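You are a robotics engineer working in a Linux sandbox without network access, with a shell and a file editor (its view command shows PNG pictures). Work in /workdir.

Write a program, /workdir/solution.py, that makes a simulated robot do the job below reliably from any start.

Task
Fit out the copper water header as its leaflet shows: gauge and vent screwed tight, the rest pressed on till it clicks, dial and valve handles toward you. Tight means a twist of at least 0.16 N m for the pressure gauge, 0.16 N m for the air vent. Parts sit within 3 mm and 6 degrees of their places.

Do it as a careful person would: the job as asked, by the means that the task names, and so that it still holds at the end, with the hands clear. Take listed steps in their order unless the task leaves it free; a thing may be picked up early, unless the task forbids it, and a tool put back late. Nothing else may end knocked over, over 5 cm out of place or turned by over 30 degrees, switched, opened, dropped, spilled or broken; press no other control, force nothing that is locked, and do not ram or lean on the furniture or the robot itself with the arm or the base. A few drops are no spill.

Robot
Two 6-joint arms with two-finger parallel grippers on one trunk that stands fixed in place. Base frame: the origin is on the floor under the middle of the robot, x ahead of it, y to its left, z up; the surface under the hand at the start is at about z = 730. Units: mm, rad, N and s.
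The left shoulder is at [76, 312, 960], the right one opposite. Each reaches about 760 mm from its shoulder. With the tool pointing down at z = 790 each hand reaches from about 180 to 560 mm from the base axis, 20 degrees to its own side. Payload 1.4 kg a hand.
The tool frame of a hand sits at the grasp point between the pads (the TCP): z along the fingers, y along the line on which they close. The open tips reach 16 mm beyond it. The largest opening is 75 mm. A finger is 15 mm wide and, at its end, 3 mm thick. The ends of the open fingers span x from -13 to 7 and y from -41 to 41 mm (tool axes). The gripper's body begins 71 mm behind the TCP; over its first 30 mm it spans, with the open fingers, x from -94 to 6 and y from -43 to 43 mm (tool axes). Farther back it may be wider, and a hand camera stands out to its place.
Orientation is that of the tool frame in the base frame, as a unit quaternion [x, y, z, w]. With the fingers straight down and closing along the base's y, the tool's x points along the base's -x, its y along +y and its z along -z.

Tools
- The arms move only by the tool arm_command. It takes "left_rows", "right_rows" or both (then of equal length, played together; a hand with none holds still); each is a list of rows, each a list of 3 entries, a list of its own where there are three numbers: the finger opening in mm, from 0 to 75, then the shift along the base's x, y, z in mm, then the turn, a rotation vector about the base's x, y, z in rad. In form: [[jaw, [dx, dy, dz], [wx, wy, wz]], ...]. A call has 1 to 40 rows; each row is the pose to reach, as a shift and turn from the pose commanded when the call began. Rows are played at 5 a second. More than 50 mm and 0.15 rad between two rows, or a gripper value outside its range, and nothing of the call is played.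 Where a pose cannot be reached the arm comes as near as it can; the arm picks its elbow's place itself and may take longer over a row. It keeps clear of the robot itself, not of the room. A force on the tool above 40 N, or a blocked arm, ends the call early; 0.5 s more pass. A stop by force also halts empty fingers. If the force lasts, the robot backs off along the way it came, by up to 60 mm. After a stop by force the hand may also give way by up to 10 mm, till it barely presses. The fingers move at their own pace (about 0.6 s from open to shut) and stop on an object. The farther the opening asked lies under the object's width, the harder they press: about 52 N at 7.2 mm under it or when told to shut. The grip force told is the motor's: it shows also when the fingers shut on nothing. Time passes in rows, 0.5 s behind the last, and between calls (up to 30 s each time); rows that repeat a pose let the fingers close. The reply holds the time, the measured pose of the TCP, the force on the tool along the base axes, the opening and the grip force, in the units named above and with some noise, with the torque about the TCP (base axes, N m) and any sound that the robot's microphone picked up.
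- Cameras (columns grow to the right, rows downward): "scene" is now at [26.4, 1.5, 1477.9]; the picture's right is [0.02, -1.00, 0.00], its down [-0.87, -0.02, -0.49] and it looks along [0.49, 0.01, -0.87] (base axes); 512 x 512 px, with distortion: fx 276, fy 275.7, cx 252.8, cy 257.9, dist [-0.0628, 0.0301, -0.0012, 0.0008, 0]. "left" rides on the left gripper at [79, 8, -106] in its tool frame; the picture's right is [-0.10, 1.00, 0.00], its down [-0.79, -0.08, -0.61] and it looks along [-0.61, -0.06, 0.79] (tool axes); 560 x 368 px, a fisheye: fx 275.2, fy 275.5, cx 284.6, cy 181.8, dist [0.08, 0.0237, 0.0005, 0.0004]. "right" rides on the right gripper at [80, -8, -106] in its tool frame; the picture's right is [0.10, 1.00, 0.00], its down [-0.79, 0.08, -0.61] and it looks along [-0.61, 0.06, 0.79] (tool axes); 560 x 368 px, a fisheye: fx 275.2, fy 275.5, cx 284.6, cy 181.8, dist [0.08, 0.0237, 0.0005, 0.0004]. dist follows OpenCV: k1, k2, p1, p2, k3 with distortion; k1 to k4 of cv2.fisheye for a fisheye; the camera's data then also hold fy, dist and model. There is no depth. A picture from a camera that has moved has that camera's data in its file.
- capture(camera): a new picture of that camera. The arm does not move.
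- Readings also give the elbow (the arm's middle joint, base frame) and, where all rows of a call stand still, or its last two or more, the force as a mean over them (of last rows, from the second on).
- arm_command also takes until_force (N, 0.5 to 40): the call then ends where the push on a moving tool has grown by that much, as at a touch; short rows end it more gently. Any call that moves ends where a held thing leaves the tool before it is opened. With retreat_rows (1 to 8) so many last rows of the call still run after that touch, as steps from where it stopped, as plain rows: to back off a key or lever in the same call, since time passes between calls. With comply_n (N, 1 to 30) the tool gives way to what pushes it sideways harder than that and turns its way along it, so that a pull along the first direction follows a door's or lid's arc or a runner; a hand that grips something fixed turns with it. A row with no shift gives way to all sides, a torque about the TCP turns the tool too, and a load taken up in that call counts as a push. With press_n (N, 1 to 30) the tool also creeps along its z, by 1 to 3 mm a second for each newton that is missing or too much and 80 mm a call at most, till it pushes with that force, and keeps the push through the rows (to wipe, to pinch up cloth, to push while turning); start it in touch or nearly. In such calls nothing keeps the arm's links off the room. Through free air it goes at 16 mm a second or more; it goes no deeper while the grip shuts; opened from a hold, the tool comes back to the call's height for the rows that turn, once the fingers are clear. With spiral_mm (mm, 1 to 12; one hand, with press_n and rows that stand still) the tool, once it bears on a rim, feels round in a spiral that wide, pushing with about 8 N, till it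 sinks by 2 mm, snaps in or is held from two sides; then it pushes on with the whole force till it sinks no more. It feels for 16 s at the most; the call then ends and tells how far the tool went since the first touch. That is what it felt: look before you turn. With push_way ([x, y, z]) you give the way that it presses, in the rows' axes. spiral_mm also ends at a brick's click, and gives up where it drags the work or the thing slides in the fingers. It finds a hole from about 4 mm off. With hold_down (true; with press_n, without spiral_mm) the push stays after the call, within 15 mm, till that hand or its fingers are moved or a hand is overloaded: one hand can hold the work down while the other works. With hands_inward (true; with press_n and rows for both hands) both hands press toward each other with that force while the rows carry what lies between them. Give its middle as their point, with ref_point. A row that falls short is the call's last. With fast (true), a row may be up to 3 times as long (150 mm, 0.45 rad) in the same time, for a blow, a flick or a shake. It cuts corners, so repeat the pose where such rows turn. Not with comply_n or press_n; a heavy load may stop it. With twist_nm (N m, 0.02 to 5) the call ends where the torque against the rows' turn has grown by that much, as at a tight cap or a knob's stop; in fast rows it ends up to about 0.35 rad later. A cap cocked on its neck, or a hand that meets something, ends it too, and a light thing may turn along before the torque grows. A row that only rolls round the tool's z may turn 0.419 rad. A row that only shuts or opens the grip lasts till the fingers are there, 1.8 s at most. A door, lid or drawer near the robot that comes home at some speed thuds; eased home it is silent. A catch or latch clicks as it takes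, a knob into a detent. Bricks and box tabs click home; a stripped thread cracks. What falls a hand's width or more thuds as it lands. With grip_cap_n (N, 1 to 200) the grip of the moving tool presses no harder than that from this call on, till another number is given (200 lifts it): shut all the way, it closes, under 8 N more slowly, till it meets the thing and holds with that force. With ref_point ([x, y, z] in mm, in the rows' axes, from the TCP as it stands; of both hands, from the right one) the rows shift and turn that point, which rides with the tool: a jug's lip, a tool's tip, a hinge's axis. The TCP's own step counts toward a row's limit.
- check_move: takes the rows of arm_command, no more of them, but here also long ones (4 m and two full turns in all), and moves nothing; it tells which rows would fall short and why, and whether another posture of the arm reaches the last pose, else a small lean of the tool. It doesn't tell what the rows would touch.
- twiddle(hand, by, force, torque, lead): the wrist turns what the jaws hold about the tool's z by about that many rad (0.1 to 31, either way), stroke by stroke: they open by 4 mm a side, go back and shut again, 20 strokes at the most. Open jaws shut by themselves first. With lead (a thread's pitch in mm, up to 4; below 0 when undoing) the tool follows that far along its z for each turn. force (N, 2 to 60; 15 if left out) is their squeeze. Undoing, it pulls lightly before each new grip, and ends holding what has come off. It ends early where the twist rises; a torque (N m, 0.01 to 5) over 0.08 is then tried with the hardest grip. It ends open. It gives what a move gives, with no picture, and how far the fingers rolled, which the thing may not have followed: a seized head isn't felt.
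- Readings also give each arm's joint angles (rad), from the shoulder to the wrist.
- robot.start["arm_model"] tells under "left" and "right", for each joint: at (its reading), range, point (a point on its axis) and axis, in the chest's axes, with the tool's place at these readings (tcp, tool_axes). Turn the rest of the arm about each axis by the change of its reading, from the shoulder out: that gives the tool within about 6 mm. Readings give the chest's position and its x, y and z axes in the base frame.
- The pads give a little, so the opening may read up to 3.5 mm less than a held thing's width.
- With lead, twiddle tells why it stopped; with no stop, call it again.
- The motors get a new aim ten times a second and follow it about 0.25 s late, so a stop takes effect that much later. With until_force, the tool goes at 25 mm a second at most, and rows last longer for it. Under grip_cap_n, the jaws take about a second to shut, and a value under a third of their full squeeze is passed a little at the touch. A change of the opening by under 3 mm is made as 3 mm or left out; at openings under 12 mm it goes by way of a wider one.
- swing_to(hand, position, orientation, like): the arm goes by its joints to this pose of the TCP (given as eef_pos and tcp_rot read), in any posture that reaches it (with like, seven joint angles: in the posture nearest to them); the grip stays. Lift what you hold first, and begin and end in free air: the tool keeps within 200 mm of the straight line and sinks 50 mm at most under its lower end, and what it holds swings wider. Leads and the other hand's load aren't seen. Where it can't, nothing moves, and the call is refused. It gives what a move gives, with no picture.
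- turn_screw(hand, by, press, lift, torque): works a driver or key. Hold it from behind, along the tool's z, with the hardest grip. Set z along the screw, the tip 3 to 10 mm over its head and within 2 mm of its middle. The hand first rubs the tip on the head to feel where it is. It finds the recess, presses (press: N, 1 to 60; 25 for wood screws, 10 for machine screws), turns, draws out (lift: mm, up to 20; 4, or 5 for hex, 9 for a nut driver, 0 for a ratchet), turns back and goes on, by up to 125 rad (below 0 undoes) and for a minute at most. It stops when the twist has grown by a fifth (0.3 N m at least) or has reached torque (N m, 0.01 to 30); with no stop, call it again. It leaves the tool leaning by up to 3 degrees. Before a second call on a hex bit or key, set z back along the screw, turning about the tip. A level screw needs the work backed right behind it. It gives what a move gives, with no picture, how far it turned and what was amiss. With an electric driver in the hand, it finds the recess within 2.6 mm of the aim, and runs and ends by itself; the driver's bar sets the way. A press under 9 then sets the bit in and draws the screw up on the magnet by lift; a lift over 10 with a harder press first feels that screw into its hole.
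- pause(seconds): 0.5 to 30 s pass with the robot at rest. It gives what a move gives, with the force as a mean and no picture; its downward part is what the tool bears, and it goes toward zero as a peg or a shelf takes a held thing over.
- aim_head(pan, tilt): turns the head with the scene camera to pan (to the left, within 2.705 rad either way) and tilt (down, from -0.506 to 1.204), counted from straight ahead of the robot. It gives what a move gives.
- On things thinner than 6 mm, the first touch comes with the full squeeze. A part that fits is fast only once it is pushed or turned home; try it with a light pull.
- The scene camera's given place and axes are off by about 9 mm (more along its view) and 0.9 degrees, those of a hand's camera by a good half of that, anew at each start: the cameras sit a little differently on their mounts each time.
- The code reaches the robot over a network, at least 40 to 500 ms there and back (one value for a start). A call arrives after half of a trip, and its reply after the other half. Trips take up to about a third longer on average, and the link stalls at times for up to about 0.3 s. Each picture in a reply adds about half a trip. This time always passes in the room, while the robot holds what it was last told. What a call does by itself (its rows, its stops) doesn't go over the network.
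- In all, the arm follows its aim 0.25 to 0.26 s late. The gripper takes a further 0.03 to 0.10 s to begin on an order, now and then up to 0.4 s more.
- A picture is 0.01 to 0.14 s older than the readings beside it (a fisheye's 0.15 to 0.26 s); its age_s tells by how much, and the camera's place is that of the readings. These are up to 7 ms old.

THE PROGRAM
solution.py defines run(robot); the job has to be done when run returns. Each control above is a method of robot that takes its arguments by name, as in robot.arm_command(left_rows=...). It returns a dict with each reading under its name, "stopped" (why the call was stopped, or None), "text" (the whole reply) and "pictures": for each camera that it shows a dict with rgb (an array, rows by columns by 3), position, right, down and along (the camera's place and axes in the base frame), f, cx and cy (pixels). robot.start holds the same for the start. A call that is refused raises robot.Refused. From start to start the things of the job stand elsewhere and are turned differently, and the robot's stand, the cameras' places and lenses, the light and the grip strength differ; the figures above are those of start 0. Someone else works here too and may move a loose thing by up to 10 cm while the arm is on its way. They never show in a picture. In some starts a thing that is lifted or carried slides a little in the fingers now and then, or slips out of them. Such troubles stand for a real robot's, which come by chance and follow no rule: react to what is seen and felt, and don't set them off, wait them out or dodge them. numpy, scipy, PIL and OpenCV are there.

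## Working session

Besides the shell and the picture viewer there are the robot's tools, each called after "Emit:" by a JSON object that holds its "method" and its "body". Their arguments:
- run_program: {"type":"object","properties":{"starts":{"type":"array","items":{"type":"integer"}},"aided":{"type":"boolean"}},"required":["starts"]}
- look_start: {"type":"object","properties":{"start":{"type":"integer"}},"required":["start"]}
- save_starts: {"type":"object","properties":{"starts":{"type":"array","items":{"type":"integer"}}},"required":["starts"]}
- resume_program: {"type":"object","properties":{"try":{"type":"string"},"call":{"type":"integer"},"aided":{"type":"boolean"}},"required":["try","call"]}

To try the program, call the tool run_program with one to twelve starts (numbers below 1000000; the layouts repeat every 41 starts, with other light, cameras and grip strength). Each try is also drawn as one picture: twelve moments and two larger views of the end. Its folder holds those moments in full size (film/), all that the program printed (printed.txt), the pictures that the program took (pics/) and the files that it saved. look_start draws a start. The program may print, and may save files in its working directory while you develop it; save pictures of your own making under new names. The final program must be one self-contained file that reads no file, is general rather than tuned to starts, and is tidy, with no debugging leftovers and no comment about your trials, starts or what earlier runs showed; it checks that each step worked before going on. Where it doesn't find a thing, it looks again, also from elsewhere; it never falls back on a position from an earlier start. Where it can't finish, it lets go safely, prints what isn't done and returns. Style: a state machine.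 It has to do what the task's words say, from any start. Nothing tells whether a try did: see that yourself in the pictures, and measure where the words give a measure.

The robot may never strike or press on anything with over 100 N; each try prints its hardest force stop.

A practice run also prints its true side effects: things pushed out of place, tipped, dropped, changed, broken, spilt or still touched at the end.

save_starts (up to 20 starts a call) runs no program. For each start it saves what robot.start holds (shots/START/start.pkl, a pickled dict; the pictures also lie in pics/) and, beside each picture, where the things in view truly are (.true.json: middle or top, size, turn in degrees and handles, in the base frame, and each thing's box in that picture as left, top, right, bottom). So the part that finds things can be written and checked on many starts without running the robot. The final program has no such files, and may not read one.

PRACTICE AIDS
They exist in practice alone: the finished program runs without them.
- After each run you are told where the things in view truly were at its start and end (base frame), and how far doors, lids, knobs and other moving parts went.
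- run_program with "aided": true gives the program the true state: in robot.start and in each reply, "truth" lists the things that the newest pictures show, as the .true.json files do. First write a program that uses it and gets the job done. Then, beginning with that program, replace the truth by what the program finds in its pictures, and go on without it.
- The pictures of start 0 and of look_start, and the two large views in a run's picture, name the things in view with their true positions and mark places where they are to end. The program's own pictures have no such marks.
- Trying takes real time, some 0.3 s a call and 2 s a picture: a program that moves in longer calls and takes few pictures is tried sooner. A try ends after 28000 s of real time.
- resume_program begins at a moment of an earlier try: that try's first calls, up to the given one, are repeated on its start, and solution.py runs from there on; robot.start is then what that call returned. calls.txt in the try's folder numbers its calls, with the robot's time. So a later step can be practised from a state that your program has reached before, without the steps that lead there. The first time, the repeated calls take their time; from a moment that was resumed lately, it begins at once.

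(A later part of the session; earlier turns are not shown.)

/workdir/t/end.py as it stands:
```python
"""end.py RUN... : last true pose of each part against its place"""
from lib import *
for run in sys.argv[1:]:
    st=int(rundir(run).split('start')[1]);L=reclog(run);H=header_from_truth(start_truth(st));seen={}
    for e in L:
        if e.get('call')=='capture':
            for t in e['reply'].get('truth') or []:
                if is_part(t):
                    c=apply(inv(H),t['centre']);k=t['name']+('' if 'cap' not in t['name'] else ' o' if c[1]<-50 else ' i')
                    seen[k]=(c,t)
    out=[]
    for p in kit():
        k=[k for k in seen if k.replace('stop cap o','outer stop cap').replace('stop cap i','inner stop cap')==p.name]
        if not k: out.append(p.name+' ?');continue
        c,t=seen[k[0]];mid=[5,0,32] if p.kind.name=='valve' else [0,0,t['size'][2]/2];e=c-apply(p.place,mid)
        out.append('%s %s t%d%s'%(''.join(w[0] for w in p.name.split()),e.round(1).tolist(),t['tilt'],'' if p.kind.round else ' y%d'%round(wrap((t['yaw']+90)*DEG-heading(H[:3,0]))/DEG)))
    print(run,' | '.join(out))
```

```bash
cd /workdir && R=$(ls runs | grep ^048) && ./py t/end.py $R 2>&1 | tail -40; cat src/j_workplace.py
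```

```text
048_start251 pg [0.0, 0.0, 0.5] t0 y0 | av [0.0, 0.0, 0.0] t0 | osc [0.0, 0.0, 0.0] t0 | isc [0.0, 0.0, 0.0] t0 | ov [0.0, 0.0, 0.0] t1 y0 | wv [0.0, 0.0, 0.0] t1 y0 | bv [0.0, 0.0, 0.0] t1 y0 | rv [0.0, 0.0, 0.0] t1 y1 | op [-1.0, 1.0, 0.0] t1 | wp [-1.0, 1.0, 0.0] t1 | bp [-1.0, 0.0, 0.0] t1 | rp [-1.0, 0.0, 0.0] t1
048_start253 pg [0.0, 0.0, 0.5] t0 y0 | av [0.0, 0.0, 0.0] t0 | osc [0.0, 0.0, 0.0] t0 | isc [0.0, 0.0, 0.0] t0 | ov [0.0, 0.0, 0.0] t1 y0 | wv [0.0, 0.0, 0.0] t0 y0 | bv [0.0, 0.0, 0.0] t1 y0 | rv [0.0, 0.0, 0.0] t1 y1 | op [-1.0, 1.0, 0.0] t1 | wp [0.0, 1.0, 0.0] t0 | bp [-2.0, 0.0, 0.0] t1 | rp [-2.0, 0.0, 0.0] t1
048_start254 pg [0.0, 0.0, 0.5] t0 y0 | av [0.0, 0.0, 0.0] t0 | osc [0.0, 0.0, 0.0] t0 | isc [0.0, 0.0, 0.0] t0 | ov [0.0, 0.0, 0.0] t0 y0 | wv [0.0, 0.0, 0.0] t0 y1 | bv [0.0, 0.0, 0.0] t0 y0 | rv [0.0, 0.0, 0.0] t1 y0 | op [-1.0, 0.0, 0.0] t0 | wp [0.0, 0.0, 0.0] t0 | bp [0.0, 0.0, 0.0] t0 | rp [-1.0, 0.0, 0.0] t1
048_start255 pg [0.0, 0.0, 0.5] t0 y0 | av [0.0, 0.0, 0.0] t0 | osc [0.0, 0.0, 0.0] t0 | isc [0.0, 0.0, 0.0] t0 | ov [0.0, 0.0, 0.0] t1 y0 | wv [0.0, 0.0, 0.0] t0 y0 | bv [0.0, 0.0, 0.0] t1 y0 | rv [0.0, 0.0, 0.0] t1 y1 | op [-1.0, 1.0, 0.0] t1 | wp [-1.0, 0.0, 0.0] t0 | bp [1.0, 0.0, 0.0] t1 | rp [0.0, 0.0, 0.0] t1
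048_start257 pg [0.0, 0.0, 0.5] t0 y0 | av [0.0, 0.0, 0.0] t0 | osc [0.0, 0.0, 0.0] t0 | isc [0.0, 0.0, 0.0] t0 | ov [0.0, 0.0, 0.0] t1 y0 | wv [0.0, 0.0, 0.0] t0 y0 | bv [0.0, 0.0, 0.0] t1 y0 | rv [0.0, 0.0, 0.0] t1 y-1 | op [-1.0, 1.0, 0.0] t1 | wp [0.0, 1.0, 0.0] t0 | bp [-1.0, 1.0, 0.0] t1 | rp [-1.0, 1.0, 0.0] t1
048_start258 pg [0.0, 0.0, 0.5] t0 y0 | av [0.0, 0.0, 0.0] t0 | osc [0.0, 0.0, 0.0] t0 | isc [0.0, 0.0, 0.0] t0 | ov [0.0, 0.0, 0.0] t0 y0 | wv [0.0, 0.0, 0.0] t0 y0 | bv [0.0, 0.0, 0.0] t0 y0 | rv [0.0, 0.0, 0.0] t0 y0 | op [0.0, 0.0, 0.0] t0 | wp [0.0, 1.0, 0.0] t0 | bp [0.0, 0.0, 0.0] t0 | rp [0.0, 0.0, 0.0] t0
048_start259 pg [0.0, 0.0, 0.5] t0 y0 | av [0.0, 0.0, 0.0] t0 | osc [0.0, 0.0, 0.0] t0 | isc [0.0, 0.0, 0.0] t0 | ov [0.0, 0.0, 0.0] t0 y0 | wv [0.0, 0.0, 0.0] t0 y0 | bv [0.0, 1.0, 0.0] t1 y0 | rv [0.0, 1.0, 0.0] t1 y1 | op [-1.0, 0.0, 0.0] t0 | wp [0.0, 0.0, 0.0] t0 | bp [-1.0, 1.0, 0.0] t1 | rp [-1.0, 2.0, 0.0] t1
048_start262 pg [0.0, 0.0, 0.5] t0 y0 | av [0.0, 0.0, 0.0] t0 | osc [0.0, 0.0, 0.0] t0 | isc [0.0, 0.0, 0.0] t0 | ov [0.0, 0.0, 0.0] t0 y0 | wv [0.0, 0.0, 0.0] t1 y-1 | bv [0.0, 0.0, 0.0] t1 y0 | rv [0.0, 0.0, 0.0] t0 y1 | op [0.0, 0.0, 0.0] t0 | wp [-1.0, 1.0, 0.0] t1 | bp [-1.0, 1.0, 0.0] t1 | rp [-1.0, 0.0, 0.0] t0
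048_start263 pg [0.0, 0.0, 0.5] t0 y-1 | av [0.0, 0.0, 0.0] t0 | osc [0.0, 0.0, 0.0] t0 | isc [0.0, 0.0, 0.0] t0 | ov [0.0, 0.0, 0.0] t0 y-1 | wv [0.0, 0.0, 0.0] t1 y1 | bv [0.0, 0.0, 0.0] t1 y1 | rv [0.0, 0.0, 0.0] t1 y1 | op [0.0, -1.0, 0.0] t0 | wp [-1.0, 1.0, 0.0] t1 | bp [-1.0, 1.0, 0.0] t1 | rp [-1.0, 1.0, 0.0] t1
048_start265 pg [0.0, 0.0, 0.5] t0 y0 | av [0.0, 0.0, 0.0] t0 | osc [0.0, 0.0, 0.0] t0 | isc [0.0, 0.0, 0.0] t0 | ov [0.0, 0.0, 0.0] t0 y0 | wv [0.0, 0.0, 0.0] t1 y0 | bv [0.0, 0.0, 0.0] t1 y1 | rv [0.0, 0.0, 0.0] t0 y1 | op [-1.0, 0.0, 0.0] t0 | wp [-1.0, 1.0, 0.0] t1 | bp [-1.0, 1.0, 0.0] t1 | rp [0.0, 0.0, 0.0] t0
048_start268 pg [0.0, 0.0, 0.5] t0 y0 | av [0.0, 0.0, 0.0] t0 | osc [0.0, 0.0, 0.0] t0 | isc [0.0, 0.0, 0.0] t0 | ov [0.0, 0.0, 0.0] t0 y0 | wv [0.0, 0.0, 0.0] t0 y-1 | bv [0.0, 0.0, 0.0] t0 y1 | rv [0.0, 0.0, 0.0] t0 y0 | op [0.0, 0.0, 0.0] t0 | wp [0.0, 0.0, 0.0] t0 | bp [0.0, 0.0, 0.0] t0 | rp [0.0, 0.0, 0.0] t0
048_start270 pg [0.0, 0.0, 0.5] t0 y0 | av [0.0, 0.0, 0.0] t0 | osc [0.0, 0.0, 0.0] t0 | isc [0.0, 0.0, 0.0] t0 | ov [0.0, 0.0, 0.0] t0 y1 | wv [0.0, 0.0, 0.0] t1 y1 | bv [0.0, 0.0, 0.0] t1 y0 | rv [0.0, 0.0, 0.0] t0 y0 | op [0.0, 0.0, 0.0] t0 | wp [-1.0, 0.0, 0.0] t1 | bp [-1.0, 1.0, 0.0] t1 | rp [0.0, 0.0, 0.0] t0
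# --------------------------------------------------------------------------
# The workplace: what is known of it, and the looks that keep this up to date.
# --------------------------------------------------------------------------

VALVES = {"orange": (ORANGE, -75), "white": (WHITE, -25), "blue": (BLUE, 75), "red": (RED, 125)}
RACK_HOLES = pose([[x, 285, 6] for x in (-95, -45, 5, 55)])
ON_RIM = pose([0, 0, 5.3]) @ spin(EY, 69 * DEG) @ spin(EZ, np.pi / 2)  # The gauge can stand on its rim and foot.
FIRM = spread_of(0.01, 1e-4)
Fit = namedtuple("Fit", "merit quality thing")


class Part(Thing):
    """A part of the kit: the materials that give it away, its step on the leaflet and its place on the header.

    It has no pose while it isn't known where it is.  It is seated once it stands on its place, fast once it has
    clicked or is tight, and fitted once it also faces the right way."""

    def __init__(self, name, shape, keys, step, y, z, base=None):
        super().__init__(shape, None)
        self.name, self.kind, self.keys, self.step, self.base = name, kind_of(name.split()[-1]), keys, step, base
        self.place = pose([0, y, z]) @ spin(EZ, np.pi)
        self.last = self.suspect = None  # Where it was seen last, and where a picture shows something like it.
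        self.seated = self.fast = self.fitted = False
        self.efforts = self.searches = self.goes = 0  # Goes are those at making it fast, since it was seated.
        self.turned, self.collar, self.shunned = 0.0, 0.0, []

    @property
    def captive(self):
        return self.fast or self.turned > 0

    def lay(self, T, spread):
        """Takes this pose; if it is near one of the part's rests, the part is taken to lie just so on the bench."""
        if self.kind.name == "pipe" and T[2, 2] < -0.5:
            T = T @ self.kind.reversal
        middle = apply(T, self.kind.middle)
        for rest in self.kind.rests:
            up = rest[2, :3]
            if self.kind.round:
                up = np.append(unit(T[2, :2]) * np.hypot(*up[:2]), up[2])
            rise = BENCH_Z + apply(rest, self.kind.middle)[2] - middle[2]
            if angle_between(up, T[2, :3]) < 5 * DEG and abs(rise) < 2.5:
                T = nudge(rise * EZ, np.cross(T[:3, :3] @ up, EZ), middle) @ T
                spread = np.linalg.inv(np.linalg.inv(spread) + np.diag(np.array([0, 0, 2, 60, 60, 0]) ** 2))
        self.pose, self.spread = T, spread

    def lose(self):
        self.last = self.last if self.pose is None else self.centre
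        self.pose, self.seated, self.fitted, self.collar = None, False, False, 0.0

    def unseat(self):
        self.seated, self.fast, self.turned, self.goes = False, False, 0.0, 0

    def motion(self, start, end):
        """The motion from one of its poses to another; a round part's spin about its axis is left out."""
        if not self.kind.round:
            return end @ inv(start)
        middle = apply(start, self.kind.middle)
        swing = unit(np.cross(start[:3, 2], end[:3, 2])) * angle_between(start[:3, 2], end[:3, 2])
        return nudge(apply(end, self.kind.middle) - middle, swing, middle)

    def miss(self, T, goal):
        """The [shift of its lower end, turn] that brings the part from T to a goal."""
        return difference(self.motion(T, goal) @ T, T, T[:3, 3])


def kit():
    """The parts in the order of the leaflet's steps."""
    valves = [Part(c + " valve", valve_shape(key), [key], 3, y, 60) for c, (key, y) in VALVES.items()]
    pipes = [Part(c + " pipe", pipe_shape(key), [key], 4, y, 102, valve)
             for (c, (key, y)), valve in zip(VALVES.items(), valves)]
    return [Part("pressure gauge", gauge_shape(), [BLACK, DIAL], 1, 190, 55),
            Part("air vent", vent_shape(), [BRASS], 1, -190, 55),
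            Part("outer stop cap", cap_shape(), [BRASS], 2, -125, 60),
            Part("inner stop cap", cap_shape(), [BRASS], 2, 25, 60)] + valves + pipes


class Workplace:
    """The header is the anchor: once found it stays put, and the arms' errors take up the rest."""

    def __init__(self, robot):
        self.robot = robot
        self.hands = {side: Hand(robot, side) for side in SIGN}
        self.parts, self.fixed = kit(), [Thing(PLATE, np.eye(4))]
        self.header = self.leaflet = None
        self.hand = self.hands["left"]  # The one that moved last.

    def place(self, part):
        return self.header.pose @ part.place

    def twist(self, part):
        """How far a part has yet to turn about the upright to face as it should."""
        return 0.0 if part.kind.round else wrap(heading(self.place(part)[:3, 0]) - heading(part.pose[:3, 0]))

    def sway(self, part, close=False):
        """The level shift that brings a part's middle over its place.

        One close picture tells little of how far off a pipe is, but it leans as its valve does."""
        if close and part.base:
            return -part.base.pose[:3, 2] * [1, 1, 0] * self.lever(part)
        return (self.place(part)[:3, 3] - apply(part.pose, part.kind.middle)) * [1, 1, 0]

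    def lever(self, part):
        """How far a fitted part's middle is above the point about which it can lean."""
        return part.kind.middle[2] + part.place[2, 3] - (part.base or part).place[2, 3]

    def play(self, part):
        """The spread of a fitted part's pose: one that is pressed on can lean about its stub, a pipe also in its valve."""
        lean, lever = (1e-4 if part.kind.threaded else 1.5 * DEG), np.eye(6)
        lever[:3, 3:] = np.cross(self.lever(part) * EZ, np.eye(3))
        return lever @ spread_of(0.4, [lean, lean, 2.5 * DEG]) @ lever.T + spread_of(0.01, (0.7 if part.base else 0.1) * DEG)

    def seat(self, part):
        """Notes whether a part stands on its place.

        A thread ends whole turns from where it began, so a dial has to face the right way from the start."""
        x, y, z = part.pose[:3, 3] - self.place(part)[:3, 3]
        part.seated = np.hypot(x, y) < 6 and -5 < z < part.kind.entry - 2 and part.pose[2, 2] > np.cos(8 * DEG)
        if part.kind.threaded and not part.captive and abs(self.twist(part)) > 3.5 * DEG:
            part.seated = False
        if not part.seated:
            part.unseat()

    def scene(self, without=None):
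        held = [hand.part for hand in self.hands.values()]
        return self.fixed + [p for p in self.parts if p.pose is not None and p is not without and p not in held]

    def room(self, without=None, more=()):
        if self.header is None:
            return Room(self.fixed)
        return Room([*self.scene(without)[1:], Thing(OTHER_KIT, self.header.pose), *more], self.header.pose)

    def take(self, side):
        """Parks the arms, all but the one on this side, and gives the hand to work with."""
        for hand in sorted(self.hands.values(), key=lambda h: h.q[0]):
            if hand.side != side and np.abs(hand.q - PARKED).max() > 0.1:
                self.hand = hand
                hand.travel(self.room(), PARKED)
        self.hand = self.hands.get(side, self.hand)
        return self.hand

    def spots(self, room, count=5):
        """Free places on the bench before the header that the arms reach well."""
        x, y = grid(np.arange(-165, -70, 15), np.arange(-260, 241, 20))
        points = apply(self.header.pose, np.stack([x, y, 0 * x + 15], 1))
        free = room.gaps(points, 45.0)
        strain = np.stack([np.abs(np.linalg.norm((points - shoulder(s))[:, :2], axis=1) - 400) for s in SIGN], 1)
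        costs = strain.min(1) + 0.4 * strain.max(1) - 4 * free + 1.5 * np.maximum(-120 - x, 0)
        costs, spots = np.where(free > 0, costs, np.inf), []
        while len(spots) < count and np.isfinite(costs.min()):
            spots.append(points[costs.argmin()] - 15 * EZ)
            costs[np.linalg.norm(points - points[costs.argmin()], axis=1) < 75] = np.inf
        return np.reshape(spots, (-1, 3))

    # ---- the fixed things

    def head_view(self, pan, tilt=0.95):
        self.robot.aim_head(pan=float(pan), tilt=tilt)
        picture = self.robot.capture(camera="scene")["pictures"]["scene"]
        return View(picture, stated_pose(picture), spread_of(6, 0.6 * DEG))

    def spot_header(self, view):
        """The header as a head picture shows it, or None."""
        copper = (view.shares[..., COPPER] > 128).astype(np.uint8)
        count, blobs = cv2.connectedComponents(cv2.dilate(copper, np.ones((7, 7))))
        sizes = np.bincount(blobs[copper > 0], minlength=count)
        for blob in [b for b in np.argsort(-sizes)[:3] if sizes[b] > 150]:
            points = view.on_level(np.argwhere((blobs == blob) & (copper > 0))[:, ::-1], BENCH_Z + 45)[:, :2]
            middle = points.mean(0)
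            across = np.linalg.eigh(np.cov(points.T))[1][:, 0]
            T = pose([*middle, BENCH_Z]) @ spin(EZ, heading(across * np.sign(across @ middle)))
            T = search(lambda poses, k: view.match(HEADER, poses, 7, 8 / (k + 1)), T, T[:3, 3],
                       spread_of([10, 30, 0.01], [1e-4, 1e-4, 2 * DEG], T))[0]
            header = Thing(HEADER, T, spread_of([20, 20, 0.01], [1e-4, 1e-4, 3 * DEG]))
            refine([view], [header], [header, view], (3, 2, 2))
            share, area = view.agreement([header], header)
            if share > 0.6 and area > 9000:
                return header
        return None

    def anchor(self, header, view):
        """Settles the header and its surroundings; the leaflet stands somewhere behind it."""
        header.spread = FIRM
        x, y, yaw = grid(np.arange(100, 300, 15), np.arange(-280, 260, 15), np.arange(-20, 21, 5) * DEG)
        poses = header.pose @ pose(np.stack([x, y, 0 * x], 1)) @ spin(EZ, yaw)
        self.header, self.leaflet = header, Thing(LEAFLET, poses[view.match(LEAFLET, poses, 24, 10).argmax()])
        self.fixed += [header, Thing(TIMBER, header.pose), self.leaflet]
        self.fit_leaflet([view], (8, 5, 3, 2))

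    def fit_leaflet(self, views, reaches):
        self.leaflet.spread = spread_of([12, 12, 0.01], [1e-4, 1e-4, 4 * DEG])
        refine(views, self.scene(), [self.leaflet], reaches)
        self.leaflet.spread = None

    # ---- looks with a hand's camera

    def look(self, hand, target=None, strained=False):
        """Takes a picture and corrects the arm, the held part and the loose parts in sight by it.

        A strained arm bends, so nothing is learnt about it then."""
        view, scene = hand.view(), self.scene()
        view.spread = view.spread + strained * spread_of(3, 0.8 * DEG)
        sighted = [p for p in scene if p in self.parts and view.lens.inside(view.pixels(p.centre), -30)]
        sighted.sort(key=lambda p: (p is not target, np.linalg.norm(p.centre - view.eye)))
        loose = [p for p in sighted if not p.fitted or p.kind.name in ("valve", "pipe")][:5]
        for part in [p for p in loose if p.fitted]:
            part.pose, part.spread = self.place(part), self.play(part)
        expected = [thing.pose for thing in [view] + loose]

        def score(poses, k):
            return sum(view.match(t.shape, expected[0] @ inv(poses) @ t.pose, 8, 9 / (k + 1))
                       for t in [self.header, *sighted])

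        for wide in (np.trace(view.spread[3:, 3:]) > (1.2 * DEG) ** 2, True):
            for thing, T in zip([view] + loose, expected):
                thing.pose = T
            if wide:
                view.expect([])
                view.pose = search(score, view.pose, view.centre, 1.5 * view.spread + spread_of(2, DEG), 200, 7, 8)[0]
            spreads = refine([view], scene, [view] + loose, (7, 4, 3, 2, 2), expected)
            sure, length = np.array([support(view, scene, t) for t in [self.header] + sighted[:1]]).T
            view.sure = sure @ length / (length.sum() + 1)
            if wide or view.sure > 0.55:
                break
        if view.sure < 0.3:
            for thing, T in zip([view] + loose, expected):
                thing.pose = T
        else:
            for part, spread in zip(loose, spreads[1:]):
                part.spread = spread + spread_of(0.5, 0.5 * DEG)
            if not strained:
                hand.arm.learn(hand.q, view.pose @ inv(hand.mount), spreads[0])
        if hand.part:
            self.fit_load(hand, view, scene)
        part = hand.part or target
        if part and part.kind.name in ("valve", "cap") and not part.captive:
            self.tell_ends(part, hand, view)
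        if view.sure > 0.4 or target:
            self.confirm([p for p in sighted if p is target or not p.seated], view, target)
        return view

    def fit_load(self, hand, view, scene):
        """Finds how the held part sits in the fingers; it may have slid along the pads or swung between them."""
        part, tool, view.riders = hand.part, view.pose @ inv(hand.mount), view.riders[:1]
        lever = np.eye(6)
        lever[:3, 3:] = np.cross(apply(tool @ inv(hand.taken), part.shape.centre) - tool[:3, 3], np.eye(3))

        def fit(start, expected, slide, swing):
            own = spread_of(0.01, [1e-4, 1e-4, 3 * DEG], expected)
            load = Thing(part.shape, start, lever @ spread_of([slide, 0.4, slide], [DEG, swing, DEG], tool) @ lever.T + own)
            refine([view], scene + [load], [load], (4, 3, 2, 2), [expected])
            return support(view, scene + [load], load)[0], load.pose

        def cover(poses, k):
            """Counts pixels, not the part's area: else a pose farther off would always fit as well."""
            far = np.linalg.norm(apply(poses, part.shape.centre) - view.eye, axis=1)
            return view.match(part.shape, poses, 3.5, 4 / (k + 1)) * (140 / far) ** 2

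        sure, T = fit(tool @ inv(hand.grasp), tool @ inv(hand.taken), 0.8, 1.5 * DEG)
        if sure < 0.6:
            view.expect(scene)
            wide = spread_of([5, 0.5, 5], [2 * DEG, 12 * DEG, 2 * DEG], tool) + spread_of(0.01, [1e-4, 1e-4, 8 * DEG], T)
            slid = search(cover, T, tool[:3, 3], wide, pull=3)[0]
            surer, slid = fit(slid, slid, 3, 6 * DEG)
            if surer > max(sure + 0.2, 0.55) and cover(np.array([T, slid]), 4).argmax():
                sure, T, hand.taken = surer, slid, inv(slid) @ tool
        part.pose, hand.grasp, hand.sure = T, inv(T) @ tool, sure

    def tell_ends(self, part, hand, view):
        """Adds up the area that speaks for the part's black collar being at its foot; if not, its pose is reversed."""
        scene, reversal = self.scene(part), part.kind.reversal
        own, other = (np.prod(view.agreement(scene + [t], t)) for t in (part, Thing(part.shape, part.pose @ reversal)))
        part.collar = min(part.collar + (own - other) * (abs(own - other) > 25), 150)
        if part.collar < -40:
            part.pose, part.collar = part.pose @ reversal, -part.collar
            part.unseat()
            if hand.part:
                hand.grasp, hand.taken = reversal @ hand.grasp, reversal @ hand.taken

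    def confirm(self, parts, view, target):
        """Parts that the picture doesn't show where they were are looked for nearby."""
        scene, gone = self.scene(), []
        for part in parts:
            share, area = view.agreement(scene, part)
            if part is target and not (part.captive or part.goes):
                gone += [part] * bool(area > 250 and share + support(view, scene, part)[0] < 1.05)
            elif area > 400 and share < 0.25 and np.linalg.norm(part.centre - view.eye) < 400:
                gone.append(part)
        for part in gone:
            part.lose()
        for part in gone:
            self.find(part, [view], part.last, 130)

    def vantage(self, hand, room, target, distance, used, frontal):
        """The cost and the posture of the best look at a point, from above or from the front; used eyes are shunned."""
        arm, ahead = hand.arm, heading(target - shoulder(hand.side))
        azimuth, tilt, roll, aim, far = grid(ahead + np.arange(-3, 4) * 0.35, np.arange(-30, 41, 10) * DEG,
                                             [-1.2, -0.6, 0, 0.6, 1.2], np.array([16, 28]) * DEG, [0.85, 1, 1.25])
        T = tool_axes(azimuth, tilt, roll)
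        ray = (T[:, :3, :3] @ np.stack([-np.sin(aim), 0 * aim, np.cos(aim)], 1)[..., None])[..., 0]
        eye = target - ray * (far * distance)[:, None]
        T[:, :3, 3] = eye - T[:, :3, :3] @ hand.mount[:3, 3]
        q, ok = arm.solve(T)
        cost = (2 + 6 * frontal) * angle_between(ray, frontal * self.header.pose[:3, 0] - EZ) ** 2
        cost += 3 * np.abs(far - 1) + 0.5 * np.abs(roll) + 0.02 / np.abs(ok)
        cost += 0.3 * np.abs(azimuth - ahead) + 0.3 * np.abs(q - hand.q).max(1)
        cost += sum(3 * np.exp(-(angle_between(eye - target, e - target) / 0.4) ** 2) for e in used)
        k = np.flatnonzero((ok > 0.05) & (T[:, 2, 3] > BENCH_Z + 100))
        k = k[np.argsort(cost[k])[:300]]
        k = k[room.clearance(arm, q[k], OPEN) > 22] if len(k) else k
        for i in k[:30]:
            if cast(self.fixed, eye[i], ray[i:i + 1])[0][0] > far[i] * distance - 30:
                return cost[i], q[i]
        return np.inf, None

    def look_at(self, target, used=(), sides=tuple(SIGN), distance=290.0, frontal=False):
        """The views, one or none, of a point by whichever hand can look at it best."""
        room = self.room()
        options = {side: self.vantage(self.hands[side], room, target, distance, used, frontal) for side in sides}
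        side = min(sides, key=lambda s: options[s][0] + frontal * (s != self.hand.side))
        if options[side][1] is None:
            return []
        hand = self.take(side)
        hand.travel(room, options[side][1], OPEN)
        return [self.look(hand)]

    def sweep(self, used=()):
        """Views of the whole bench round the header."""
        views = []
        for side, sign in SIGN.items():
            for x, y in ((0, 60), (-140, 90), (-140, 270), (90, 270), (110, 90)):
                views += self.look_at(apply(self.header.pose, [x, sign * y, 15]), used, (side,) if x == 0 else tuple(SIGN))
        return views

    # ---- finding loose parts

    def homes(self, part):
        """Poses in which a part is held upright: on its place, if it was last seen there, and in the pipes' rack."""
        place, homes = self.place(part), []
        if part.last is not None and np.linalg.norm(part.last - apply(place, part.shape.centre)) < 30:
            rise, twist = grid(np.linspace(0, part.kind.entry / 2, 3), circle(1 if part.kind.round else 12))
            homes.append(pose(np.outer(rise, EZ)) @ place @ spin(EZ, twist))
        return homes + [self.header.pose @ RACK_HOLES] * (part.kind.name == "pipe")

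    def at_home(self, part, feet):
        """Whether the part would be on its place or in the rack with its foot at these points."""
        homes = np.vstack([self.place(part)[None], *self.homes(part)])[:, :3, 3]
        return np.linalg.norm(feet[..., None, :] - homes, axis=-1).min(-1) < 6

    def clues(self, part, views, near, radius):
        """The part's homes, and a few points near which the pictures show its materials."""
        x, y = np.arange(BENCH_LOW[0] - 12, 270, 6.0), np.arange(BENCH_LOW[1] - 12, 380, 6.0)
        found = []
        for height, trust in ((15, 1.0), (45, 0.8), (70, 0.6)):
            points = apply(self.header.pose, np.stack(grid(x, y, [height]), 1))
            total, weight = np.zeros(len(points)), 1.0
            for view in views:
                local = apply(inv(view.pose), points)
                votes = [view.votes(local, key, 7) for key in part.keys]
                _, seen, far = votes[0]
                closeness = np.minimum(300 / far, 1.5) * seen
                total, weight = total + closeness * sum(np.maximum(v[0] + 0.3, 0) for v in votes), weight + closeness
            total = total / weight * (near is None or np.linalg.norm((points - near)[:, :2], axis=1) < radius)
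            peaks = total == cv2.dilate(total.reshape(len(x), len(y)), np.ones((7, 7))).ravel()
            found += [(total[i] * trust, points[i]) for i in np.flatnonzero(peaks & (total > 0.05))]
        clues = []
        for _, point in sorted(found, key=lambda f: -f[0]):
            if all(np.linalg.norm((point - c)[:2]) > 30 for c in clues):
                clues.append(point)
        return [apply(poses, part.kind.middle).mean(0) for poses in self.homes(part)] + clues[:5]

    def guesses(self, part, clue, odd):
        """Groups of poses to try near a clue: the part's usual rests, or any odd way of lying."""
        shape, kind = part.shape, part.kind
        if odd:
            groups = np.split(pose(R=Rotation.random(960, 1).as_matrix()), 8)
        else:
            rests = [*kind.rests] + [ON_RIM] * (kind.name == "gauge")
            groups = [half for rest in rests for half in np.array_split(kind.turned(rest, 20), 2) if len(half)]
        shifts = pose(np.stack(grid(*[np.arange(-2, 3) * (11 if odd else 9)] * 2, [0]), 1) + [*clue[:2], BENCH_Z])
        for i, T in enumerate(groups):
            lowest = apply(T, shape.surface(5)[0])[..., 2].min(1)
            rise = -lowest if i < 6 else np.maximum(14 - lowest, clue[2] - BENCH_Z - apply(T, shape.centre)[:, 2])
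            T = pose(-apply(T, shape.centre) * [1, 1, 0] + np.outer(rise * odd, EZ)) @ T
            yield (shifts[:, None] @ T).reshape(-1, 4, 4)
        for poses in self.homes(part):
            if not odd and np.linalg.norm(apply(poses, kind.middle) - clue, axis=1).min() < 60:
                yield poses

    def polish(self, part, views, room, T, spread):
        """The part fitted to the pictures from a first guess, and its score."""
        shape, scene = part.shape, self.scene(part)
        points = shape.surface(7)[0]

        def score(poses, k):
            p = apply(poses, points)
            gap = np.minimum(room.gaps(p, 0.0), p[..., 2] - BENCH_Z).min(1)
            gap = gap * ~self.at_home(part, poses[:, :3, 3])
            votes = sum(v.match(shape, poses, 5 if k < 3 else 3.5, 4 / (k + 1)) for v in views)
            return votes / len(views) - 25 * np.maximum(np.abs(gap - 0.5) - 2, 0)

        thing = Thing(shape, search(score, T, apply(T, shape.centre), spread, 70, 5, 2)[0], spread)
        thing.spread = refine(views, scene + [thing], [thing], (3, 2, 2))[0] + spread_of(1, 1.5 * DEG)
        return score(thing.pose[None], 6)[0], thing

    def examine(self, part, views, room, clue):
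        """How well the pictures bear out the part near a clue, from 0 to 1, and the part at its best pose there."""
        scene = self.scene(part)
        flat, loose = spread_of([4, 4, 0.4], np.array([1, 1, 8]) * DEG), spread_of(4, 12 * DEG)
        views = [v for v in views if v.votes(apply(inv(v.pose), clue[None]), 0, 7)[1][0]
                 and v.lens.inside(v.pixels(clue), 15) and lookup(v.shares, v.pixels(clue), ROBOT) < 0.5]
        views = sorted(views, key=lambda v: np.linalg.norm(v.eye - clue))[:3]

        def rated(T, spread):
            value, thing = self.polish(part, views, room, T, spread)
            edges = np.array([support(v, scene + [thing], thing) for v in views])
            faces = np.array([v.agreement(scene + [thing], thing) for v in views])
            quality = min(edges.prod(1).sum() / (edges[:, 1].sum() + 10), faces.prod(1).sum() / (faces[:, 1].sum() + 50))
            quality += 0.2 * self.at_home(part, thing.pose[:3, 3])
            return Fit(max(value, 1) * (quality + 0.3) * (1.06 if spread is flat else 1), quality, thing)

        def fits(groups, count, spread, blur=4):
            """The best pose of each of the best groups, polished."""
            scores = [sum(v.match(part.shape, poses, 2 * blur, blur) for v in views) for poses in groups]
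            ranked = sorted(zip(scores, groups), key=lambda pair: -pair[0].max())[:count]
            return [rated(poses[s.argmax()], spread) for s, poses in ranked if s.max() > 0]

        def better(fit, others):
            return max([fit] + others, key=lambda f: f.merit)

        fit = better(Fit(0.0, 0.0, None), fits(list(self.guesses(part, clue, False)), 4, flat) if views else [])
        if fit.thing and fit.quality < 0.85:
            fit = better(fit, [rated(fit.thing.pose, loose)] + fits(list(self.guesses(part, clue, True)), 5, loose))
            for _ in range(2 if fit.quality > 0.25 else 0):
                groups = np.array_split(fit.thing.pose @ part.kind.lookalikes, 2 if part.kind.round else 6)
                fit = better(fit, fits(groups, 4, loose, 2))
        return fit.quality, fit.thing

    def find(self, part, views, near=None, radius=170.0):
        """Looks for a lost part in some pictures, anywhere or near a point, and tells whether it is there.

        Where it only may be is noted for a closer look; the longer it is sought, the less is asked of a find."""
        room, best, found = self.room(), 0.0, None
        for view in views:
            view.expect(self.scene())
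        for clue in self.clues(part, views, near, radius):
            quality, thing = self.examine(part, views, room, clue)
            if quality > best:
                best, found = quality, thing
            if best > 0.75:
                break
        for view in views:
            view.expect(None)
        if best > 0.6 - 0.08 * part.searches:
            part.lay(found.pose, found.spread)
            for T in self.header.pose @ RACK_HOLES if part.base else ():
                if np.linalg.norm(part.centre - apply(T, part.kind.middle)) < 9 and part.pose[2, 2] > 0.98:
                    part.pose, part.spread = T, spread_of(1, DEG)
            self.seat(part)
        part.suspect = found.centre if part.pose is None and best > 0.3 else None
        return part.pose is not None
```

```bash
cd /workdir && cat src/i_hands.py; cat t/full.py build.py
```

```text
# --------------------------------------------------------------------------
# A hand: its moves, its grip and its camera.
# --------------------------------------------------------------------------

PARKED = np.array([-1.65, -0.1, 1.75, 1.3, np.pi / 2, 0.0])
NO_LOAD = np.empty((0, 4))
TOUCH, BUMP, PRESS_LIMIT = 7.0, 11.0, 33.0  # N upward on the tool
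FLEX = 0.35  # mm that the reading sinks beyond the tool for each N


class Trouble(Exception):
    """A step didn't work out; the text tells how."""


class Hand:
    """Poses here are true ones, as far as the arm's geometry is known, unless they are called readings.

    The aim is the reading at which the arm would be free of strain."""

    def __init__(self, robot, side):
        self.robot, self.side, self.arm = robot, side, Arm(side)
        self.q = self.part = self.grasp = self.taken = None
        self.clicked, self.sure = False, 0.0
        self.read(robot.start)
        self.aim, self.jaw = self.reading, min(self.width, OPEN)
        mount = inv(self.reading) @ stated_pose(robot.start["pictures"][side])
        self.fingers = Thing(finger_shape(self.width), inv(mount), spread_of(4.5, 0.4 * DEG))

    def read(self, reply):
        side, before = self.side, self.q
        axes = forward(side, np.delete(reply[side + "_joint angles"], 2))[:3, :3]
        self.reading = pose(reply[side + "_eef_pos"], axes)
        self.q = inverse(side, self.reading)[0]
        self.width = reply[side + "_grip_width"]
        self.force, self.moment = np.array(reply[side + "_force"]), np.array(reply[side + "_moment"])
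        self.clicked |= any(sound in str(reply.get("heard")) for sound in ("snap", "click"))
        if before is not None:
            self.arm.moved(np.abs(self.q - before).max())

    @property
    def tool(self):
        return self.arm.tool(self.q)

    @property
    def level(self):
        """The height that the tool would read if it bore no load."""
        return self.reading[2, 3] + FLEX * self.force[2]

    @property
    def mount(self):
        return inv(self.fingers.pose)

    @property
    def held(self):
        """The pose of the part in the fingers."""
        return self.tool @ inv(self.grasp)

    @property
    def load(self):
        return self.part.kind.load(self.grasp) if self.part else NO_LOAD

    # ---- rows

    def play(self, readings, **options):
        """Sends the aim through these readings; tells whether it got to the last one without a stop."""
        readings = np.vstack([line(a, b, 46, 0.14) for a, b in zip([self.aim, *readings], readings)])
        while len(readings):
            moves = difference(readings[:40], self.aim, self.aim[:3, 3])
            count = max(1, int(np.cumprod(np.linalg.norm(moves[:, 3:], axis=1) < 2.6).sum()))
            rows = [[float(self.jaw), m[:3].tolist(), m[3:].tolist()] for m in moves[:count]]
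            reply = self.robot.arm_command(**{self.side + "_rows": rows}, **options)
            self.read(reply)
            self.aim, readings = readings[count - 1], readings[count:]
            stopped = reply["stopped"] or any("out of reach" in key for key in reply)
            if stopped:
                strain = lag(self.side, self.q, self.reading[:3, 3], self.force, self.moment)
                self.aim = forward(self.side, self.q - strain)
            if self.part and self.jaw == 0 and self.width < 6:
                part, self.part = self.part, None
                part.pose = self.held
                part.lose()
                raise Trouble("the %s slipped out of the fingers" % part.name)
            if stopped:
                return False
        return True

    def run(self, readings):
        if not self.play(np.array(readings)):
            raise Trouble("the %s hand was stopped" % self.side)

    def readings_for(self, poses):
        q, room = self.arm.solve(poses)
        if room.min() < -0.01:
            raise Trouble("a pose is out of the %s arm's reach" % self.side)
        return forward(self.side, q)

    def grip(self, jaw):
        self.jaw = jaw
        self.play(np.array([self.aim] * 2))

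    # ---- moves through free air

    def glide(self, goal, step=12.0):
        """Goes straight to a pose, so many mm a row."""
        self.aim = self.reading
        self.run(self.readings_for(np.array([*line(self.tool, goal, step, step / 200), goal])))
        if abs(self.force[2]) > BUMP:
            raise Trouble("the %s hand met something" % self.side)

    def settle(self, goal, tolerance, step=12.0):
        """Glides on, against the joints' friction, till the readings put the tool at the goal."""
        for _ in range(5):
            self.glide(goal, step)
            miss = goal[:3, 3] - self.tool[:3, 3]
            if np.linalg.norm(miss * [1, 1, 0.7]) < tolerance:
                break

    def travel(self, room, goal, jaw=None):
        """Goes to a posture, or a pose, by a free way, and sets the opening on it."""
        q = goal if goal.ndim == 1 else inverse(self.side, self.readings_for(goal))[0]
        jaw = self.jaw if jaw is None else jaw
        opening = self.width if self.part else max(jaw, self.jaw)
        for margin in (18, 9, 4):
            corners = plan_path(self.arm, room, self.q, q, opening, self.load, margin)
            if corners:
                break
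        else:
            raise Trouble("no free way was found for the %s arm" % self.side)
        legs = [between(self.side, a, b, 22 if self.part else 36) for a, b in zip([self.q] + corners, corners)]
        self.jaw, self.aim = jaw, self.reading
        self.run(forward(self.side, np.vstack(legs + [q] * 2)))

    def way_out(self, room, start, jaw):
        """The best straight way, up to 45 mm long, on which the open fingers leave a pose or come to it."""
        back, front, steps = -start[:3, 2], start[:3, 0], np.array([7, 15, 28, 45])
        ways = unit(np.array([back + EZ, back, EZ, back + front, EZ + front / 2, EZ - front / 2]))
        q, ok = self.arm.solve(pose(ways[:, None] * steps[:, None]) @ start)
        gaps = np.minimum.accumulate(np.where(ok > 0.01, room.clearance(self.arm, q, jaw), -99), 1)[:, 2:]
        way, length = np.unravel_index(np.argmax(np.minimum(gaps, 3) + [0, 1.5]), gaps.shape)
        return ways[way] * steps[2 + length]

    def headroom(self, room):
        """How far the hand itself can sink."""
        q, ok = self.arm.solve(pose(np.outer(-np.arange(2, 300, 2), EZ)) @ self.tool)
        return 2 * np.cumprod((ok > 0) & (room.clearance(self.arm, q, self.width) > 1)).sum()

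    # ---- moves in touch with something

    def push(self, move, centre=None):
        """Moves the aim by a [shift, turn], wherever the tool has got to."""
        centre = self.aim[:3, 3] if centre is None else centre + self.reading[:3, 3] - self.tool[:3, 3]
        self.run([nudge(move[:3], move[3:], centre) @ self.aim] * 2)

    def relax(self):
        self.play(np.array([*line(self.aim, self.reading, 8, 0.05), self.reading]))

    def sink(self, depth, step=4.0, touch=np.inf):
        """Lowers the tool on its plumb line by a depth, or till it bears a force; tells whether it bears that."""
        start, count = self.tool, max(1, int(np.ceil(depth / step)))
        for _ in range(count):
            if self.force[2] > touch or self.clicked:
                return True
            drift = difference(start, self.tool, self.tool[:3, 3])
            self.push(np.array([*np.clip(0.8 * drift[:2], -1.2, 1.2), -depth / count, *(0.5 * drift[3:])]))
        return self.force[2] > touch or self.clicked

    def dither(self, radius):
        """Rubs the tool round in a widening spiral and comes back to its middle."""
        share = np.sqrt(np.arange(1, 25) / 24)
        shifts = radius * share[:, None] * (turn(np.outer(6 * np.pi * share, EZ)) @ EX)
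        self.run([*(pose(shifts) @ self.aim), self.aim])

    def bear_down(self, plumb, point, force):
        """Pushes straight down at a point with this force, while the tool keeps to a reading's plumb line.

        The wrist is far softer than the arm: a mere shift of the aim would push sideways too."""
        q = inverse(self.side, raised(plumb, self.level - FLEX * force - plumb[2, 3]))[0]
        strain = lag(self.side, q, point, force * EZ)
        aims = q - strain * np.array([[1, 1, 1, share, share, share] for share in np.linspace(1, 0, 9)])
        free = (np.minimum(aims - JOINT_LOW, JOINT_HIGH - aims).min(1) > 0.03) & (body_gap(self.side, aims, 30) > 8)
        aim = forward(self.side, aims[free.argmax() if free.any() else -1])
        return self.play(np.array([*line(self.aim, aim, 12, 0.06), aim]))

    def press(self, point, way):
        """Pushes down at a point, harder and harder, till something clicks or the tool has gone a way."""
        plumb, point = self.reading, point + self.reading[:3, 3] - self.tool[:3, 3]
        floor, force = self.level - way, 6.0
        for _ in range(18):
            force = min(max(self.force[2] + 2.5, force + 1.5), PRESS_LIMIT)
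            if self.clicked or self.level < floor or not self.bear_down(plumb, point, force):
                break
        for force in (max(self.force[2] / 2, 4), 3, 0):
            self.bear_down(plumb, point, force)
        return self.clicked

    def stroke(self, poses, torque=None):
        """Runs through the poses of a stroke; tells whether it ended before the torque had grown by so much."""
        readings = self.readings_for(poses)[[*range(len(poses)), -1]]
        if torque:
            return self.play(readings, twist_nm=torque)
        self.run(readings)
        return True

    # ---- the camera

    def view(self):
        """A new picture at the pose that the readings give it; open fingers tell how the camera sits."""
        view = View(self.robot.capture(camera=self.side)["pictures"][self.side], np.eye(4))
        fingers = self.fingers
        fingers.shape = finger_shape(round(self.width, 1))
        if not self.part and self.width > 55 and fingers.spread[0, 0] > 0.02:
            reaches = (24, 16, 10, 6, 3, 2, 2) if fingers.spread[0, 0] > 4 else (3, 2)
            fingers.spread = refine([view], [fingers], [fingers], reaches)[0] + spread_of(0.1, 0.03 * DEG)
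        view.pose, view.spread, view.pivot = self.tool @ self.mount, self.arm.doubt(self.q), fingers.pose[:3, 3]
        view.riders = [Thing(fingers.shape, fingers.pose)]
        if self.part:
            view.riders.append(Thing(self.part.shape, fingers.pose @ inv(self.grasp)))
        return view
def run(robot):
    J=begin(robot,RESUME);R=J.world.robot;state=State[R.label];line=''
    while state is not State.DONE:
        mark(J,state.name,True)
        try: new=J.step(state)
        except Exception: print('CRASH [%d]'%R.n,traceback.format_exc()[-900:]);break
        if new is State.RECOVER: print('  ^ [%d]'%R.n,J.part and J.part.name)
        if J.troubles>12 and new is State.RECOVER: print('too many troubles');break
        state=new
    mark(J,'END')
"""build.py final | build.py dev FILE [RUN CALL]"""
import glob,sys
src='\n\n'.join(open(f).read() for f in sorted(glob.glob('/workdir/src/*.py')))
if sys.argv[1]=='dev':
    src+=open('/workdir/rec.py').read()+'\nRESUME=%r\n'%((sys.argv[3],int(sys.argv[4])) if len(sys.argv)>3 else None,)+open(sys.argv[2]).read()
open('/workdir/solution.py','w').write(src);compile(src,'s','exec');print(len(src.splitlines()),'lines')
```

```bash
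cd /workdir && rm -rf old/s7 && cp -r src old/s7 && df -h . | tail -1 && du -sh runs data && R=$(ls runs | grep ^048) && (nohup sh -c "while pgrep -f train2.py\ 88 >/dev/null; do sleep 10; done; ./py lab2.py $(echo $R)" > lab2f.txt 2>&1 &) ; sleep 1; pgrep -af "train2|lab2"
```

```text
/dev/vda        252G   15G   67G  18% /
5.0G	runs
7.9G	data
5548 sh -c while pgrep -f train2.py\ 88 >/dev/null; do sleep 10; done; ./py lab2.py 048_start251 048_start253 048_start254 048_start255 048_start257 048_start258 048_start259 048_start262 048_start263 048_start265 048_start268 048_start270
```

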